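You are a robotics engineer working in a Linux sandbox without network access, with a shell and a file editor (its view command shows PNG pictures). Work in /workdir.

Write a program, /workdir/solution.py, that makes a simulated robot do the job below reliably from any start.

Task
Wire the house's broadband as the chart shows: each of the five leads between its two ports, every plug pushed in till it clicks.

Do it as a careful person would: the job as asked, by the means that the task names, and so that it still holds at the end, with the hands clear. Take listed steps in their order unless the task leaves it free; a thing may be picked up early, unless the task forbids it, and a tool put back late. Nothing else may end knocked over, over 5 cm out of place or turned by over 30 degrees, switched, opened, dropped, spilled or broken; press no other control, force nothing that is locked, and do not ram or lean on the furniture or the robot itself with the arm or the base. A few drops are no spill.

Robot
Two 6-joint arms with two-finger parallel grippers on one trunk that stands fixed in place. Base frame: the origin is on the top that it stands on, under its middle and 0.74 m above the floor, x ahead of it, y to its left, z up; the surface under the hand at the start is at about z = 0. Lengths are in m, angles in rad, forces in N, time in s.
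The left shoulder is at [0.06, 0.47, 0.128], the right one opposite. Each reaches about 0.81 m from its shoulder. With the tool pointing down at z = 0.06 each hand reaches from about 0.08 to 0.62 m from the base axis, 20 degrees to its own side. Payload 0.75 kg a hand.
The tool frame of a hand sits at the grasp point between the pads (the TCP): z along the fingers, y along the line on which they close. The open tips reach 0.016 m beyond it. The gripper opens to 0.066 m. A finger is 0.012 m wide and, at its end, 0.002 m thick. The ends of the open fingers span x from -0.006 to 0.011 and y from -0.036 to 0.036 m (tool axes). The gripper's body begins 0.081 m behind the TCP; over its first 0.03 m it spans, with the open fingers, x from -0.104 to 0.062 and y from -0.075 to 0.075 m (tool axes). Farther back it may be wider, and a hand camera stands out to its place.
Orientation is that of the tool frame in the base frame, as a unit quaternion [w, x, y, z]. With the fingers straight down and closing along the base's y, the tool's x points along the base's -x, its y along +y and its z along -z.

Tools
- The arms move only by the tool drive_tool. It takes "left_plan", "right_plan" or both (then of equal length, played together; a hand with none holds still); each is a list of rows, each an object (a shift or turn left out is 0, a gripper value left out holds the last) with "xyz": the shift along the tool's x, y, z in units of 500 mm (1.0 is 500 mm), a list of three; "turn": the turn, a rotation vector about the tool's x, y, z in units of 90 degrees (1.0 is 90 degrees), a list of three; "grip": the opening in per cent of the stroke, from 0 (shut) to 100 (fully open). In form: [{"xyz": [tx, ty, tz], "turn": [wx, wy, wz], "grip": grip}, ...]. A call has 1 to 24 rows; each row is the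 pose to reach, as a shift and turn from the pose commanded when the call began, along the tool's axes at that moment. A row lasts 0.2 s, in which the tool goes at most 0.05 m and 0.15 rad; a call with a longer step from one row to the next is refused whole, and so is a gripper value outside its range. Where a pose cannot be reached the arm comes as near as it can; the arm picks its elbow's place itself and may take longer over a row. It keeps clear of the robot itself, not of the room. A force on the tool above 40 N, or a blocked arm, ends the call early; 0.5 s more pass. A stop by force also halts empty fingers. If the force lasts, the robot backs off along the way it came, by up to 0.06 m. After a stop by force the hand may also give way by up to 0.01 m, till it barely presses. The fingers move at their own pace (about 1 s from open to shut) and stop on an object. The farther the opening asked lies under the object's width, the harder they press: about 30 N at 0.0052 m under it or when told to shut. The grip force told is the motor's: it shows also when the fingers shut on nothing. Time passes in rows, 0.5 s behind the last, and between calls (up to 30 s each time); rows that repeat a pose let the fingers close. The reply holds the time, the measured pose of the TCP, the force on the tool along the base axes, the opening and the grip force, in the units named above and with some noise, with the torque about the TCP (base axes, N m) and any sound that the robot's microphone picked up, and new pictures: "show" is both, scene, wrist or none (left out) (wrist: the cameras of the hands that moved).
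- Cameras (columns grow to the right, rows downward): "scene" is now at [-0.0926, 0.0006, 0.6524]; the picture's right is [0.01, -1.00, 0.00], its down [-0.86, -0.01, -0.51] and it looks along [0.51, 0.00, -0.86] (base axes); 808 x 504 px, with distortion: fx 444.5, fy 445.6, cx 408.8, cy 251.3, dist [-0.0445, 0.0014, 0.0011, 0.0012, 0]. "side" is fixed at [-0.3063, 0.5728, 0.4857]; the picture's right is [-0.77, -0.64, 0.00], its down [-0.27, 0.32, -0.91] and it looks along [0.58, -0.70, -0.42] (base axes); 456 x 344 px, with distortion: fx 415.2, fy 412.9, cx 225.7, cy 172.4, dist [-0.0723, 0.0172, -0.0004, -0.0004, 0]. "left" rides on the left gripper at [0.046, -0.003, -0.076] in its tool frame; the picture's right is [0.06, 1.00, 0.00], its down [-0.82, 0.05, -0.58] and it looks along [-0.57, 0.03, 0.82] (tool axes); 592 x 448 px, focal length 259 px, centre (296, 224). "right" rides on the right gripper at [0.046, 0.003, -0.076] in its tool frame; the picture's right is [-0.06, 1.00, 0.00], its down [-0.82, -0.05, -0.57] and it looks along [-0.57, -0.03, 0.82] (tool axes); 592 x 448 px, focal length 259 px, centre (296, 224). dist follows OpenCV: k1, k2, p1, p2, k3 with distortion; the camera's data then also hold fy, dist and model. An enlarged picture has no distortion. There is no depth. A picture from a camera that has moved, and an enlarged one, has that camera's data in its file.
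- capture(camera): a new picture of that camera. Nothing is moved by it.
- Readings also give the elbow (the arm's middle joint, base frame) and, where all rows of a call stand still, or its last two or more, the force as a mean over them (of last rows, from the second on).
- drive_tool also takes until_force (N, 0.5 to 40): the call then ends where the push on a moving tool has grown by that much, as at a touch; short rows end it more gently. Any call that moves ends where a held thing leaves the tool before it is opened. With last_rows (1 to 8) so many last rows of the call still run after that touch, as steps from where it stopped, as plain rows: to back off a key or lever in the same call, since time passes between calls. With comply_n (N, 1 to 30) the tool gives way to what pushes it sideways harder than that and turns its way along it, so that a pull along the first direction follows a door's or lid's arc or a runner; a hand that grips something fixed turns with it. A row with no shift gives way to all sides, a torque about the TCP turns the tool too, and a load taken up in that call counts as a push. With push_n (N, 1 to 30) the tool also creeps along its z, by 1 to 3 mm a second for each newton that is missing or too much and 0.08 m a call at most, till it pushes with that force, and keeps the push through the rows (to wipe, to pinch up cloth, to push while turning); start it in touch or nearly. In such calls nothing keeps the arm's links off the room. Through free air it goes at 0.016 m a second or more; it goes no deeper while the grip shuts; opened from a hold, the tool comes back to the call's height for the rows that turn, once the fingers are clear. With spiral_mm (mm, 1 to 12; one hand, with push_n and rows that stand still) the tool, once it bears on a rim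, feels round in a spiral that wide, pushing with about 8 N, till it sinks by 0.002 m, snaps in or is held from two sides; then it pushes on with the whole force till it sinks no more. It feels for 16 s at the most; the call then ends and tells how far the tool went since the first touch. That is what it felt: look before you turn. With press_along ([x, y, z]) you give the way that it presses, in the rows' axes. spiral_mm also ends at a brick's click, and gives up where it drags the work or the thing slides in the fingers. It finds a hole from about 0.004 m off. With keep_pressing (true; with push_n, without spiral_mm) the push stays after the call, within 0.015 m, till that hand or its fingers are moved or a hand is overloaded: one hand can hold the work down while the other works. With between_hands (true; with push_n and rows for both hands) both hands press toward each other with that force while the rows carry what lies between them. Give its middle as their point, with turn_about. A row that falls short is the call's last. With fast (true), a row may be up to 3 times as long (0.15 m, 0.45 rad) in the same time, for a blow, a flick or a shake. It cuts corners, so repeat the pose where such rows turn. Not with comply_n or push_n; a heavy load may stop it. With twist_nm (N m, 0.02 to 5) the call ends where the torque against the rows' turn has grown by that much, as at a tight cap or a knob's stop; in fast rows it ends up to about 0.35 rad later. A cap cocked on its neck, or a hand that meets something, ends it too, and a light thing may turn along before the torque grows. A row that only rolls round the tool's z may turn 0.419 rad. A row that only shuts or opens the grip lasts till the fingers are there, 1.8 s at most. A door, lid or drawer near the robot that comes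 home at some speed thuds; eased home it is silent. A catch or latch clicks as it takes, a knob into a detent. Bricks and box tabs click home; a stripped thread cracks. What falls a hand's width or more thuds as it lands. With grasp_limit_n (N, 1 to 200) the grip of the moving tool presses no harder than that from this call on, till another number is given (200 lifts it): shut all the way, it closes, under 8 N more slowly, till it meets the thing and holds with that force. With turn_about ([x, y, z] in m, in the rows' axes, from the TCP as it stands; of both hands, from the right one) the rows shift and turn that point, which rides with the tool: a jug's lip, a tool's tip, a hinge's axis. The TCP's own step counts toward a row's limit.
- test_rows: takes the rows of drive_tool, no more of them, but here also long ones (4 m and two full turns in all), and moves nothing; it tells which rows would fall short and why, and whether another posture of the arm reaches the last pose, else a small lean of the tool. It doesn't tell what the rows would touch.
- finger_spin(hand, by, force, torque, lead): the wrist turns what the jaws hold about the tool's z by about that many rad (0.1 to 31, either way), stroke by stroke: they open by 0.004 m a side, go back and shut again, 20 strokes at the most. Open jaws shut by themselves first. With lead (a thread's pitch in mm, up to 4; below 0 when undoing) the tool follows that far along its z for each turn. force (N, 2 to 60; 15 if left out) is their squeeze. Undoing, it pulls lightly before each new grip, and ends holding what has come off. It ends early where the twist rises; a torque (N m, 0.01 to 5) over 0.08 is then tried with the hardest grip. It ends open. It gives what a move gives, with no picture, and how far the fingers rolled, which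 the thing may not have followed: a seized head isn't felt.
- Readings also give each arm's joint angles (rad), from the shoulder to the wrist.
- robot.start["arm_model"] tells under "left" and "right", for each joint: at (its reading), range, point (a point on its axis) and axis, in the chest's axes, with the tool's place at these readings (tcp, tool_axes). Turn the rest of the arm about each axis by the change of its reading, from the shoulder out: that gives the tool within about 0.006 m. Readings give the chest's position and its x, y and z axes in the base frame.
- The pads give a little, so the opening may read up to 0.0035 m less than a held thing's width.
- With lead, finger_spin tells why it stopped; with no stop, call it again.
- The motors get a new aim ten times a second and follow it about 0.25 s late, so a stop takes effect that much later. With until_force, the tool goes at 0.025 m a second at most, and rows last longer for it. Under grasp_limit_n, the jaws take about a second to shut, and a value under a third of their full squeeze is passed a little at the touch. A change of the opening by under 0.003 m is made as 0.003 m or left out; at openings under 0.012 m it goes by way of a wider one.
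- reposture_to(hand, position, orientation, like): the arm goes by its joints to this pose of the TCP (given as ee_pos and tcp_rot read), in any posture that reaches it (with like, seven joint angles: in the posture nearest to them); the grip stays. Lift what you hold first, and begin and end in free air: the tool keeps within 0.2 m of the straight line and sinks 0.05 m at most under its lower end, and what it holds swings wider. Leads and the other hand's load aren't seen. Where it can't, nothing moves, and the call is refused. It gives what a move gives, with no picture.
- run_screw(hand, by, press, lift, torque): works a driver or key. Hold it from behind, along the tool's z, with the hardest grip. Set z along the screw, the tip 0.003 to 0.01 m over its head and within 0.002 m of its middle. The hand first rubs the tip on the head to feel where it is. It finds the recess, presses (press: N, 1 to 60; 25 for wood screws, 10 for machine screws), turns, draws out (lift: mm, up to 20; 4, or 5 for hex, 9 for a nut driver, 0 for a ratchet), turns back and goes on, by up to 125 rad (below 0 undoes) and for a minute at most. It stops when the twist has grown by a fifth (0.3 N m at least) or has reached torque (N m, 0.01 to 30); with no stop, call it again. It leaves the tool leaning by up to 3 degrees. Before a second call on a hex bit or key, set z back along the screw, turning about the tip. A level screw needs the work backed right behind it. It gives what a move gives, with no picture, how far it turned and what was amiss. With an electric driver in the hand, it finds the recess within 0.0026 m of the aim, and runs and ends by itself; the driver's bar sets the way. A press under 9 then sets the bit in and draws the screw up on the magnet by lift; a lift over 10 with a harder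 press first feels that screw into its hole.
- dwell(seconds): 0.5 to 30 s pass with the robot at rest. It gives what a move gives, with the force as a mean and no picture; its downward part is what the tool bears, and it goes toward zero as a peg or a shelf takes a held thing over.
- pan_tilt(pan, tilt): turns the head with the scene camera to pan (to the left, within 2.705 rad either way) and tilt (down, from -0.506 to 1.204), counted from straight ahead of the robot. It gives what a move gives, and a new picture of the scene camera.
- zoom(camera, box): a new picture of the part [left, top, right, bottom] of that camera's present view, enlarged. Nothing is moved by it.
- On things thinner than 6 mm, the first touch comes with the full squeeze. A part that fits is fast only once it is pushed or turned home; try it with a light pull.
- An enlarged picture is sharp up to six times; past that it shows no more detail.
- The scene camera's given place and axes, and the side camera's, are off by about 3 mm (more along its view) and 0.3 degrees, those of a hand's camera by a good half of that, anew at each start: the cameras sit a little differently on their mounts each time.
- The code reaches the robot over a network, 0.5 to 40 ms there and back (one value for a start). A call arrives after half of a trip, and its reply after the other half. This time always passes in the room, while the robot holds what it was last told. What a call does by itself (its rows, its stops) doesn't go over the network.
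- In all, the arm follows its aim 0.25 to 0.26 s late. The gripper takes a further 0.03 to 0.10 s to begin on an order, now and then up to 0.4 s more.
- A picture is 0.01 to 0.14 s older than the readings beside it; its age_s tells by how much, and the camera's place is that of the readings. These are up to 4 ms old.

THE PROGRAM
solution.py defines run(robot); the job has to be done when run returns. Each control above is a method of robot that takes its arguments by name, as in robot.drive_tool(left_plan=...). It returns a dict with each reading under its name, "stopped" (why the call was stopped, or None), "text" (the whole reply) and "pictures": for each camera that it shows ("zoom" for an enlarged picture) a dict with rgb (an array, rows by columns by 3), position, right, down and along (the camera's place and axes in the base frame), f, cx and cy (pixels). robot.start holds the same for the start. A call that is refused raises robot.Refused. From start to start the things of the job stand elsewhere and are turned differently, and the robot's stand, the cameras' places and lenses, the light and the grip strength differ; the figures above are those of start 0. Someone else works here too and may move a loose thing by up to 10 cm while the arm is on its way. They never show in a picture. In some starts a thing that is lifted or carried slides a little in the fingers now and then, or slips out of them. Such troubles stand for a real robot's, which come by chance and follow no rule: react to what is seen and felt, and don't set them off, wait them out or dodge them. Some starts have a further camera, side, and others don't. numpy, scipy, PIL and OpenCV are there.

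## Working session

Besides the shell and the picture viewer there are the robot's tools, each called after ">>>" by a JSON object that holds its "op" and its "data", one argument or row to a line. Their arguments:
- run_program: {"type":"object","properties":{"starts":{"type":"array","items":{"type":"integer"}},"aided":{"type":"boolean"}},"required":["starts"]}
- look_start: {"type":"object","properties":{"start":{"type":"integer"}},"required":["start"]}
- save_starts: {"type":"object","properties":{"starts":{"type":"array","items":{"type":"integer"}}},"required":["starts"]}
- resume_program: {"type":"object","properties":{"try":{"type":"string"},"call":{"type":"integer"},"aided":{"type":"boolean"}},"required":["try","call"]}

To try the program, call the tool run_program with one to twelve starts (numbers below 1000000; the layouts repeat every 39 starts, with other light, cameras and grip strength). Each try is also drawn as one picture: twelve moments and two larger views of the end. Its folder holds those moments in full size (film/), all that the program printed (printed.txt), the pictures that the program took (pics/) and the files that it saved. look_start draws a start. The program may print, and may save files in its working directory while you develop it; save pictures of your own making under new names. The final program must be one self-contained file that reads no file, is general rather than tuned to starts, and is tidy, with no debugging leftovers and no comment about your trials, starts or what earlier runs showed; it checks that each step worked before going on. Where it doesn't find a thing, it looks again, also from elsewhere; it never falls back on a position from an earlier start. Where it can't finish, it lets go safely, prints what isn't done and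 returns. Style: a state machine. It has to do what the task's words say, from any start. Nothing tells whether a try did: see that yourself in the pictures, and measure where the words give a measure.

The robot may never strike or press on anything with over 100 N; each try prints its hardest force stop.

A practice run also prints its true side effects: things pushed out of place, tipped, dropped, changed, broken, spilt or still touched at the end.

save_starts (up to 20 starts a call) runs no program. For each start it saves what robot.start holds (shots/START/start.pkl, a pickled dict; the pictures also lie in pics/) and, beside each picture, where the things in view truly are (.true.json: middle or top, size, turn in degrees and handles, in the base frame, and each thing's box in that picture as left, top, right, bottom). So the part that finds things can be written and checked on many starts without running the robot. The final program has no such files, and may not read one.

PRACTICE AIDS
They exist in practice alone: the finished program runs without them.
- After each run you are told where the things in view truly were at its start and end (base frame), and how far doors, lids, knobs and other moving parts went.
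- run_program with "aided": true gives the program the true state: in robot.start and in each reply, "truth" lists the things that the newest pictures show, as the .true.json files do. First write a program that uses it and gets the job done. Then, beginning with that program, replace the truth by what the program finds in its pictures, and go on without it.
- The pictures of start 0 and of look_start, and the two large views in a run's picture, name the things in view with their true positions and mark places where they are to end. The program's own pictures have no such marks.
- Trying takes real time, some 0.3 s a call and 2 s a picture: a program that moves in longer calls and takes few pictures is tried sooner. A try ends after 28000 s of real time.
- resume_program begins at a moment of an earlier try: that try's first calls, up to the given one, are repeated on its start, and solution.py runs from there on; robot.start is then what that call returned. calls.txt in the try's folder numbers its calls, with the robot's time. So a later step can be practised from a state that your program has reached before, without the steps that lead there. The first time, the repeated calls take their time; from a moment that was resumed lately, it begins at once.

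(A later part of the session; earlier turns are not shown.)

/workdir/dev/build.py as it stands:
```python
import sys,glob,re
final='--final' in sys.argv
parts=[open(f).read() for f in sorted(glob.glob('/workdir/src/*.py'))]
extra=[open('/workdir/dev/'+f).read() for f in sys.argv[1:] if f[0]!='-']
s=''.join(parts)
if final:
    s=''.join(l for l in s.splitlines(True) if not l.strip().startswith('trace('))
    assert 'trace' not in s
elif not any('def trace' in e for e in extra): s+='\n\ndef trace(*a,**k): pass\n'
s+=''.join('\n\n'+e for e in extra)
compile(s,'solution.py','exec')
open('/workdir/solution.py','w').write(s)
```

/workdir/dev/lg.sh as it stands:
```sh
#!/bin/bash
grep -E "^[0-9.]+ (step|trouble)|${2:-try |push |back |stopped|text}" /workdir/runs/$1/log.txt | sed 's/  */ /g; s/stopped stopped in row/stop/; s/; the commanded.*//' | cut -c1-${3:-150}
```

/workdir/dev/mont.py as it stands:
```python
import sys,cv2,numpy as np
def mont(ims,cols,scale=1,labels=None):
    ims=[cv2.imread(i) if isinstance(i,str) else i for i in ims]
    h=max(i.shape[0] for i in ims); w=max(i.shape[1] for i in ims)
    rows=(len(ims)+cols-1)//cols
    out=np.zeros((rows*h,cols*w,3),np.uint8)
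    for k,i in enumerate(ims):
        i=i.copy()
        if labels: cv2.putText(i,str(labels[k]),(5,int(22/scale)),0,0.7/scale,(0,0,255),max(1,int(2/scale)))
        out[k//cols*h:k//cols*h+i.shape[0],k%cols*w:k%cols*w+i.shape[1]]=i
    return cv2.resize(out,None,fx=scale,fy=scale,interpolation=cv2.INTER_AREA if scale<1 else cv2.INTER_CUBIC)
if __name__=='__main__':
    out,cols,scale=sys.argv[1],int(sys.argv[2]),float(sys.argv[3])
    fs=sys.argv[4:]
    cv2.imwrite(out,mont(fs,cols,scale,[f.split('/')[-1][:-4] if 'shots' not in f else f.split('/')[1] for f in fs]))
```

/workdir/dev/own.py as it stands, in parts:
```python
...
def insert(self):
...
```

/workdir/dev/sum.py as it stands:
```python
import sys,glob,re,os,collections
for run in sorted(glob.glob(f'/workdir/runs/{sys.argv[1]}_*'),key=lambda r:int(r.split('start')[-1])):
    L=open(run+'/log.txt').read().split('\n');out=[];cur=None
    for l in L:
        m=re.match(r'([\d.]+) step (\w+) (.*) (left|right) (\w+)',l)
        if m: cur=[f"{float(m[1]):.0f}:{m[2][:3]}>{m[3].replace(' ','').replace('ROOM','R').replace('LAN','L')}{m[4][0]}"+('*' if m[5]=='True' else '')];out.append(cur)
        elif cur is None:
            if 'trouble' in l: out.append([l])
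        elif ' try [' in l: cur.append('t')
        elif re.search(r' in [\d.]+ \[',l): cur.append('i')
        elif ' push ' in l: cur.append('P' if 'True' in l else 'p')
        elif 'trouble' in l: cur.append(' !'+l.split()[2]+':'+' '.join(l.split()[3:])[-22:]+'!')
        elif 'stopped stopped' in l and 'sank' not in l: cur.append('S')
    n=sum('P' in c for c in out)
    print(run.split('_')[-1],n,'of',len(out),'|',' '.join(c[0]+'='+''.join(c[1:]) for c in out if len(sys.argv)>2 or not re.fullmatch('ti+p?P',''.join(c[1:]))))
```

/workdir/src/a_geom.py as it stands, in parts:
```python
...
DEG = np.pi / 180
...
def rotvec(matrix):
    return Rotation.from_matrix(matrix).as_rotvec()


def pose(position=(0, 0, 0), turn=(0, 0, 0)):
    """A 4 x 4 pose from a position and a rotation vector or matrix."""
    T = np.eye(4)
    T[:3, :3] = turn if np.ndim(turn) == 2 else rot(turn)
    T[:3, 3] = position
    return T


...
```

>>> {"op": "run_program", "data": {
  "starts": [1,4]
}}

```text
start 1: the program ran to its end; ended at 235 s after 154 calls; force stops 0; side effects: none; picture: runs/039_start1/film.png
truly, at the start (base frame, m): grey lead middle [0.323, 0.365, 0.003]; grey plug middle [0.447, 0.401, 0.006], turned -90.0 degrees; grey plug middle [0.447, 0.329, 0.006], turned -90.0 degrees; blue lead middle [0.186, 0.013, 0.004]; blue plug middle [0.312, 0.052, 0.006], turned -85.0 degrees; blue plug middle [0.308, -0.012, 0.007], turned -86.0 degrees; green lead middle [0.265, 0.123, 0.003]; green plug middle [0.366, 0.205, 0.006], turned -67.0 degrees; green plug middle [0.393, 0.138, 0.006], turned -67.0 degrees; yellow lead middle [0.201, -0.24, 0.003]; yellow plug middle [0.3, -0.157, 0.006], turned -66.0 degrees; yellow plug middle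 [0.329, -0.222, 0.006], turned -66.0 degrees; red lead middle [0.292, -0.036, 0.003]; red plug middle [0.393, 0.045, 0.006], turned -67.0 degrees; red plug middle [0.421, -0.022, 0.006], turned -67.0 degrees; wiring chart middle [0.696, 0.065, 0.173], turned -90.0 degrees
truly, at the end (base frame, m): grey lead middle [0.323, 0.365, 0.003]; grey plug middle [0.447, 0.401, 0.006], turned -90.0 degrees; grey plug middle [0.447, 0.329, 0.006], turned -90.0 degrees; blue lead middle [0.372, -0.045, 0.033]; blue plug middle [0.474, 0.069, 0.054], turned -88.0 degrees; blue plug middle [0.474, -0.062, 0.054], turned -89.0 degrees; green lead middle [0.23, 0.128, 0.003]; green plug middle [0.366, 0.204, 0.006], turned -69.0 degrees; green plug middle [0.336, 0.059, 0.006], turned -95.0 degrees; yellow lead middle [0.193, -0.257, 0.003]; yellow plug middle [0.274, -0.172, 0.006], turned -65.0 degrees; yellow plug middle [0.329, -0.222, 0.006], turned -65.0 degrees; red lead middle [0.349, -0.076, 0.016]; red plug middle [0.436, 0.066, 0.006], turned -53.0 degrees; red plug middle [0.474, -0.188, 0.054], turned -90.0 degrees
lift: the plug does not sit in the fingers as it should
survey: too many tries
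Not done: the grey lead is not in LINE.
Not done: the grey lead is not in WAN.
Not done: the green lead is not in LAN 1.
Not done: the green lead is not in ROOM 2.
Not done: the yellow lead is not in ROOM 3.
Not done: the yellow lead is not in LAN 4.
Not done: the red lead is not in LAN 2.

start 4: the program ran to its end; ended at 303 s after 207 calls; force stops 0; side effects: none; picture: runs/039_start4/film.png
truly, at the start (base frame, m): grey lead middle [0.159, 0.253, 0.003]; grey plug middle [0.289, 0.26, 0.006], turned -103.0 degrees; grey plug middle [0.272, 0.19, 0.006], turned -103.0 degrees; blue lead middle [0.134, -0.035, 0.003]; blue plug middle [0.262, -0.052, 0.006], turned -114.0 degrees; blue plug middle [0.233, -0.118, 0.006], turned -114.0 degrees; green lead middle [0.228, 0.096, 0.003]; green plug middle [0.353, 0.13, 0.006], turned -91.0 degrees; green plug middle [0.352, 0.058, 0.006], turned -91.0 degrees; yellow lead middle [0.251, -0.263, 0.003]; yellow plug middle [0.356, -0.186, 0.006], turned -70.0 degrees; yellow plug middle [0.381, -0.254, 0.006], turned -70.0 degrees; red lead middle [0.234, -0.09, 0.005]; red plug middle [0.324, 0.0, 0.006], turned -61.0 degrees; red plug middle [0.359, -0.063, 0.006], turned -61.0 degrees; wiring chart middle [0.636, -0.092, 0.173], turned -90.0 degrees
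truly, at the end (base frame, m): grey lead middle [0.206, 0.136, 0.004]; grey plug middle [0.303, 0.255, 0.006], turned -51.0 degrees; grey plug middle [0.338, 0.088, 0.006], turned -89.0 degrees; blue lead middle [0.304, -0.098, 0.03]; blue plug middle [0.424, -0.03, 0.054], turned -90.0 degrees; blue plug middle [0.424, -0.162, 0.054], turned -89.0 degrees; green lead middle [0.228, 0.096, 0.003]; green plug middle [0.353, 0.13, 0.006], turned -91.0 degrees; green plug middle [0.352, 0.058, 0.006], turned -91.0 degrees; yellow lead middle [0.252, -0.263, 0.003]; yellow plug middle [0.356, -0.186, 0.006], turned -70.0 degrees; yellow plug middle [0.381, -0.254, 0.006], turned -70.0 degrees; red lead middle [0.257, -0.157, 0.005]; red plug middle [0.259, -0.03, 0.008], turned -22.0 degrees; red plug middle [0.357, -0.06, 0.006], turned -31.0 degrees
back_off: the plug did not go into WAN
lift: the plug does not sit in the fingers as it should
lift: the plug does not sit in the fingers as it should
survey: too many tries
Not done: the grey lead is not in WAN.
Not done: the grey lead is not in LINE.
Not done: the green lead is not in ROOM 2.
Not done: the green lead is not in LAN 1.
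Not done: the yellow lead is not in ROOM 3.
Not done: the yellow lead is not in LAN 4.
Not done: the red lead is not in LAN 2.
Not done: the red lead is not in ROOM 4.
```

```bash
cd /workdir && python3 dev/sum.py 039 1; for s in 1 4; do dev/lg.sh 039_start$s "push |relaxed|back |stopped" 120 | cut -d' ' -f2- | awk '/step|True|relaxed|stop|trouble/ {if(prev)print prev; prev=""; print; next} {prev=$0}'; done
```

```text
start1 3 of 5 | 31:blu>R1r=tiiippP 77:blu>L3l=tiiipP 121:red>R4r=tiiipppP 169:yel>L4r= !lift:e fingers as it should! 200:gre>R2l*= !survey:too many tries!
start4 2 of 5 | 31:gre>WANl=tiiippppSptiiiippppSptiiippppSptiiippppSp !back_off:ug did not go into WAN! 140:blu>R1r=tiiiippP 189:blu>L3r= !lift:e fingers as it should! 224:blu>L3r= !lift:e fingers as it should! 258:blu>L3r=tiiippP !survey:too many tries!
step blue ROOM 1 right False 
66.0 push 12 [10.6 -0.3 0.2 -0.1 0.5 0.7] [-14.1 -2.1 -0.7] False 
67.5 push 15 [13.1 -0.3 -0.0 -0.3 0.4 1.0] [-18.9 -3.9 0.5] True 
68.4 relaxed [13.1 0.1 0.4 -0.1 0.4 0.9] [ 0.6 -0.2 -4.8] 
step blue LAN 3 left False 
110.4 push 9 [9.3 -0.0 -0.3 0.2 0.3 -0.1] [-13.2 3.5 0.7] False 
111.7 push 12 [12.4 -0.5 -0.6 0.3 0.4 -0.5] [-14.5 2. -0.2] True 
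112.5 relaxed [12.3 -0.3 -0.3 0.2 0.5 -0.5] [-0.3 2.8 -7.1] 
step red ROOM 4 right False 
158.8 push 15 [11.4 -0.9 -0.6 0.1 0.2 -0.1] [-22. -4.8 3. ] False 
160.3 push 18 [15.0 -1.0 -0.3 0.3 0.1 0.3] [-16.6 1.9 -2.6] True 
161.2 relaxed [15.2 -0.7 -0.2 0.4 0.0 -0.0] [ 2.6 2.1 -1.4] 
step yellow LAN 4 right False 
trouble lift the plug does not sit in the fingers as it should 
step green ROOM 2 left True 
trouble survey too many tries 
step grey WAN left False 
67.3 push 18 [9.9 1.9 -0.6 0.4 1.0 0.2] [-23.2 4.5 0.4] False 
68.4 stop 3 (left hand): the arm was blocked
68.4 push 21 [10.3 0.8 -0.6 0.4 1.0 0.2] [ 3.3 -2.4 -2.6] False 
69.1 relaxed [10.3 0.8 -0.6 0.4 1.0 0.2] [ 1.5 -0.6 -4.4] 
86.5 push 18 [10.5 1.7 -0.7 0.6 0.7 -0.5] [-26.8 7.2 3.5] False 
87.6 stop 3 (left hand): the arm was blocked
87.6 push 21 [10.8 1.1 -1.1 0.8 0.9 -0.4] [ 3.4 -4.3 -1.8] False 
88.3 relaxed [10.9 1.1 -1.0 0.8 0.8 -0.4] [ 1.3 -1. -3.2] 
104.9 push 18 [7.7 1.8 -0.5 0.5 0.9 -1.0] [-21.6 2.7 0.7] False 
105.9 stop 3 (left hand): the arm was blocked
105.9 push 21 [8.9 0.8 -0.8 0.5 0.9 -1.0] [ 2.8 -1.8 -3.6] False 
106.7 relaxed [8.9 0.8 -0.8 0.5 0.9 -1.0] [ 1.2 -1. -5.4] 
123.2 push 18 [9.2 1.5 0.1 0.2 0.5 -0.2] [-24. 4.6 1.2] False 
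124.2 stop 3 (left hand): the arm was blocked
124.2 push 21 [9.5 0.8 -0.3 0.2 0.5 -0.2] [ 1.1 -0.6 -1.8] False 
125.0 relaxed [9.5 0.8 -0.2 0.1 0.3 -0.2] [ 1.2 -2.3 -2.7] 
127.5 back [-21.6 1.8 -0.4 0.1 0.1 -0.2] 
trouble back_off the plug did not go into WAN 
step blue ROOM 1 right False 
178.2 push 12 [11.4 -0.6 0.1 0.1 -0.0 0.5] [-12. 0.2 -1.2] False 
179.7 push 15 [13.6 -0.5 0.1 0.5 0.1 0.6] [-19. -2.8 0.2] True 
180.5 relaxed [13.5 -0.3 0.4 0.6 0.1 0.5] [ 0.5 -0.9 -0.2] 
step blue LAN 3 right False 
trouble lift the plug does not sit in the fingers as it should 
step blue LAN 3 right False 
trouble lift the plug does not sit in the fingers as it should 
step blue LAN 3 right False 
291.8 push 12 [11.9 -1.1 -0.9 0.2 0.3 0.2] [-14.5 -3.4 -0.3] False 
293.1 push 15 [14.4 -1.1 -0.9 0.2 0.3 0.6] [-17.7 -3.4 -0.7] True 
293.9 relaxed [14.3 -0.7 -0.5 0.3 0.3 0.4] [1. 3.2 1. ] 
trouble survey too many tries 
```

```bash
cd /workdir && grep -n -E " (6[0-9]\.[0-9]) s" runs/039_start4/calls.txt | cut -d: -f2 | tr '\n' ';'; cat > dev/t6.py <<'E'
def run(robot):
    r=robot.start;side='left'
    def T(r): return pose(r[side+'_ee_pos'],Rotation.from_quat(np.roll(r[side+'_tcp_rot'],-1)).as_matrix())
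    T0=T(r);print(r[side+'_wrist_force'])
    for f,n in ((10,6),(15,6),(20,6),(24,6),(24,6),(28,6)):
        r=robot.drive_tool(left_plan=[{}]*n,push_n=f,comply_n=1,press_along=(T0[:3,:3].T@[1,0,0]).tolist(),turn_about=[-.0176,0,.0255])
        t=T(r);print(f,(t-T0)[:3,3]*1000,rotvec(t[:3,:3]@T0[:3,:3].T)/DEG,r[side+'_wrist_force'],(r['stopped'] or '')[:60],'snap' in r['text'])
E
python3 dev/build.py rs.py t6.py
```

```text
42 60.5 s drive_tool;43 61.8 s drive_tool;44 63.1 s drive_tool;45 64.5 s drive_tool;46 66.0 s drive_tool;47 67.3 s drive_tool;48 68.4 s drive_tool;49 69.1 s reposture_to;
```

>>> {"op": "resume_program", "data": {
  "try": "039_start4",
  "call": 46
}}

```text
start 4: the program ran to its end; ended at 76 s after 6 calls; force stops 0; side effects: nb grey lead b is still touched; picture: runs/040_start4/film.png
truly, at the start (base frame, m): grey lead middle [0.159, 0.253, 0.003]; grey plug middle [0.289, 0.26, 0.006], turned -103.0 degrees; grey plug middle [0.272, 0.19, 0.006], turned -103.0 degrees; blue lead middle [0.134, -0.035, 0.003]; blue plug middle [0.262, -0.052, 0.006], turned -114.0 degrees; blue plug middle [0.233, -0.118, 0.006], turned -114.0 degrees; green lead middle [0.228, 0.096, 0.003]; green plug middle [0.353, 0.13, 0.006], turned -91.0 degrees; green plug middle [0.352, 0.058, 0.006], turned -91.0 degrees; yellow lead middle [0.251, -0.263, 0.003]; yellow plug middle [0.356, -0.186, 0.006], turned -70.0 degrees; yellow plug middle [0.381, -0.254, 0.006], turned -70.0 degrees; red lead middle [0.234, -0.09, 0.005]; red plug middle [0.324, 0.0, 0.006], turned -61.0 degrees; red plug middle [0.359, -0.063, 0.006], turned -61.0 degrees; wiring chart middle [0.636, -0.092, 0.173], turned -90.0 degrees
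truly, at the end (base frame, m): grey lead middle [0.267, 0.116, 0.017]; grey plug middle [0.303, 0.263, 0.006], turned -38.0 degrees; grey plug middle [0.424, 0.084, 0.054], turned -90.0 degrees; blue lead middle [0.134, -0.035, 0.003]; blue plug middle [0.262, -0.052, 0.006], turned -114.0 degrees; blue plug middle [0.233, -0.118, 0.006], turned -114.0 degrees; green lead middle [0.228, 0.096, 0.003]; green plug middle [0.353, 0.13, 0.006], turned -91.0 degrees; green plug middle [0.352, 0.058, 0.006], turned -91.0 degrees; yellow lead middle [0.251, -0.263, 0.003]; yellow plug middle [0.356, -0.186, 0.006], turned -70.0 degrees; yellow plug middle [0.381, -0.254, 0.006], turned -70.0 degrees; red lead middle [0.234, -0.09, 0.005]; red plug middle [0.324, 0.0, 0.006], turned -61.0 degrees; red plug middle [0.359, -0.063, 0.006], turned -61.0 degrees; wiring chart middle [0.636, -0.092, 0.173], turned -90.0 degrees
[-20.7, 2.7, 2.0]
10 [ 1.1  0.2 -0.3] [-0.1 -0.3  0.1] [-11.8, -4.8, 0.2]  False
15 [ 3.   0.2 -0.6] [-0.3 -0.8  0. ] [-18.2, -4.7, 8.1]  True
20 [ 3.2  0.6 -0.4] [ 0.2 -0.5 -0.8] [-27.7, 6.5, -2.7]  False
24 [ 3.2  0.7 -0.4] [ 0.2 -0.5 -0.8] [-28.2, 8.7, -1.8]  False
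24 [ 2.8  0.2 -0.6] [ 0.6 -1.6 -1. ] [-27.4, -1.5, 4.0]  False
28 [ 3.4 -0.6 -0.8] [ 0.6 -1.7 -1.1] [0.8, -0.9, -1.3] stopped in row 3 (left hand): the arm was blocked; the comma False
```

```bash
cd /workdir && cat > dev/bad.py <<'E'
# pictures just before each trouble
import sys,glob,re,cv2
sys.path.insert(0,'/workdir/dev')
from mont import mont
n=int(sys.argv[2]);pat=sys.argv[3] if len(sys.argv)>3 else '';ims=[];labs=[]
for run in sorted(glob.glob(f'/workdir/runs/{sys.argv[1]}*'),key=lambda r:int(r.split('start')[-1])):
    pics=[]
    for l in open(run+'/log.txt'):
        m=re.search(r' (s\d\d\d)$',l.strip())
        if m and 'survey' not in l: pics.append((m[1],l))
        if 'trouble' in l and re.search(pat,l) and 'survey' not in l:
            for p,t in pics[-n:]: ims.append(glob.glob(f'{run}/{p}_*')[0]);labs.append(run.split('start')[-1]+' '+p)
            print(run.split('start')[-1],pics[-1][1].strip()[:110])
ims,labs=ims[:24],labs[:24]
cols=min(len(ims),n*(4//n) if n<=4 else n) if len(ims)<=12 else 6
cv2.imwrite('/workdir/dev/v/m.png',mont(ims,cols,min(.62,1500/cols/592),labs))
E
python3 dev/bad.py 039 3 lift
```

```text
1 188.2 held False 0.72 [1.5 -0.3 -1.5 0.2 -6.1 -0.2] s032
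4 211.1 held False 0.507 [-1.7 0.1 -4.2 -0.1 -4.6 0.2] s036
4 244.2 held False 0.623 [-1.0 -0.1 -3.1 0.0 -6.6 0.3] s040
```

View /workdir/dev/v/m.png

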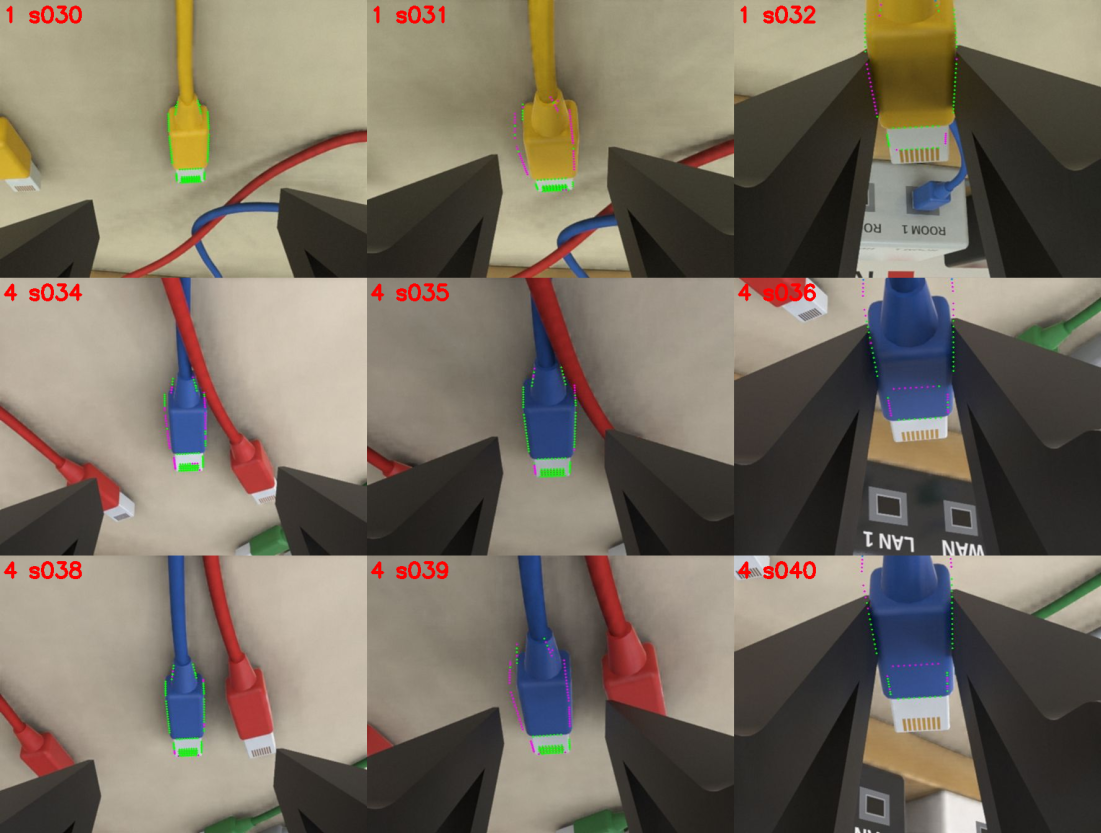

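```bash
cd /workdir && ls runs/039_start4/pics | sed -n '1,14p' | tr '\n' ' '; ls runs/039_start4/pics | wc -l; du -sh runs; df -h . | tail -1; cat dev/vis.py | head -30; grep -E " (plug|down|width|held) " runs/039_start4/log.txt | sed -n '20,36p' | cut -c1-120
```

```text
000_left.json 000_left.png 000_right.json 000_right.png 000_scene.json 000_scene.png 000_side.json 000_side.png 008_scene.json 008_scene.png 009_zoom.json 009_zoom.png 010_zoom.json 010_zoom.png 96
1.4G	runs
/dev/vda        252G  2.9G   79G   4% /
import sys,json,glob,os,pickle
sys.path.insert(0,'/workdir/dev')
import numpy as np,cv2
from mont import mont
np.set_printoptions(precision=2,suppress=True,linewidth=170)
def loadpic(p):
    p=p[:-4] if p.endswith('.png') else p
    d=json.load(open(p+'.json')); d['rgb']=cv2.imread(p+'.png')[...,::-1].copy(); return d
def src(*names):
    g={"trace":lambda *a,**k:None,"__name__":"__main__"}
    for f in sorted(glob.glob('/workdir/src/*.py')):
        if not names or any(n in f for n in names): exec(compile(open(f).read(),f,'exec'),g)
    return g
def draw(view,fit,scale=1,im=None):
    if im is None:
        im=np.ascontiguousarray(view.rgb[...,::-1].astype(np.uint8))
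        if scale!=1: im=cv2.resize(im,None,fx=scale,fy=scale,interpolation=cv2.INTER_CUBIC)
    px=view.pixels(fit.table[:,:3]@fit.T[:3,:3].T+fit.T[:3,3])
    for p,v,a in zip(px,fit.visible,fit.agree):
        p=(p+.5)*scale-.5
        if abs(p).max()<5000: cv2.circle(im,(int(p[0]*8),int(p[1]*8)),10,(0,255,0) if a else (255,0,255) if v else (255,128,0),-1,cv2.LINE_AA,3)
    return im
def raw(run,s):
    """the raw zoom picture that an annotated picture was drawn on"""
    a=cv2.imread(glob.glob(f'/workdir/runs/{run}/{s}_*.jpg')[0]);best=None
    for p in sorted(glob.glob(f'/workdir/runs/{run}/pics/*zoom.png')):
        b=cv2.imread(p)
        if b.shape==a.shape:
            d=np.abs(b[::8,::8].astype(int)-a[::8,::8]).mean()
            if best is None or d<best[0]: best=(d,p)
   159.8 width 0.0128 
   162.3 held True 0.953 [0.8 0.0 0.2 -0.4 3.2 0.4] s028
   166.0 held True 0.991 [0.5 -0.0 0.5 -0.5 3.0 0.2] s029
   168.1 held True 0.966 [0.4 -0.0 0.5 -0.5 2.7 0.2] s031
   197.2 plug 0.939 True 0.66 [-4.2 1.0 6.5 -0.1 2.3 -0.3] s034
   201.4 plug 0.92 True 0.88 [4.9 -0.4 -2.9 0.3 0.6 -1.8] s035
   203.1 down [-0.2 -0.4 -0.4 0.0 0.0 0.0] [-1.2 -4.8  1.1] 
   207.6 down [1.8 1.7 2.4 0.0 0.0 0.0] [2.  3.7 9.2] 
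   208.5 width 0.0128 
   211.1 held False 0.507 [-1.7 0.1 -4.2 -0.1 -4.6 0.2] s036
211.1 trouble lift the plug does not sit in the fingers as it should 
   232.5 plug 0.953 True 0.924 [2.7 0.6 4.2 0.1 0.5 -0.6] s038
   237.4 plug 0.915 True 0.554 [-0.6 -1.3 0.8 1.1 0.4 3.2] s039
   239.0 down [-0.3 -0.4 -0.3 0.0 0.0 0.0] [0.4 0.  1.6] 
   240.8 down [0.6 -1.8 0.3 0.0 0.0 0.0] [-2.2 -3.4  2. ] 
   241.7 width 0.0128 
   244.2 held False 0.623 [-1.0 -0.1 -3.1 0.0 -6.6 0.3] s040
```

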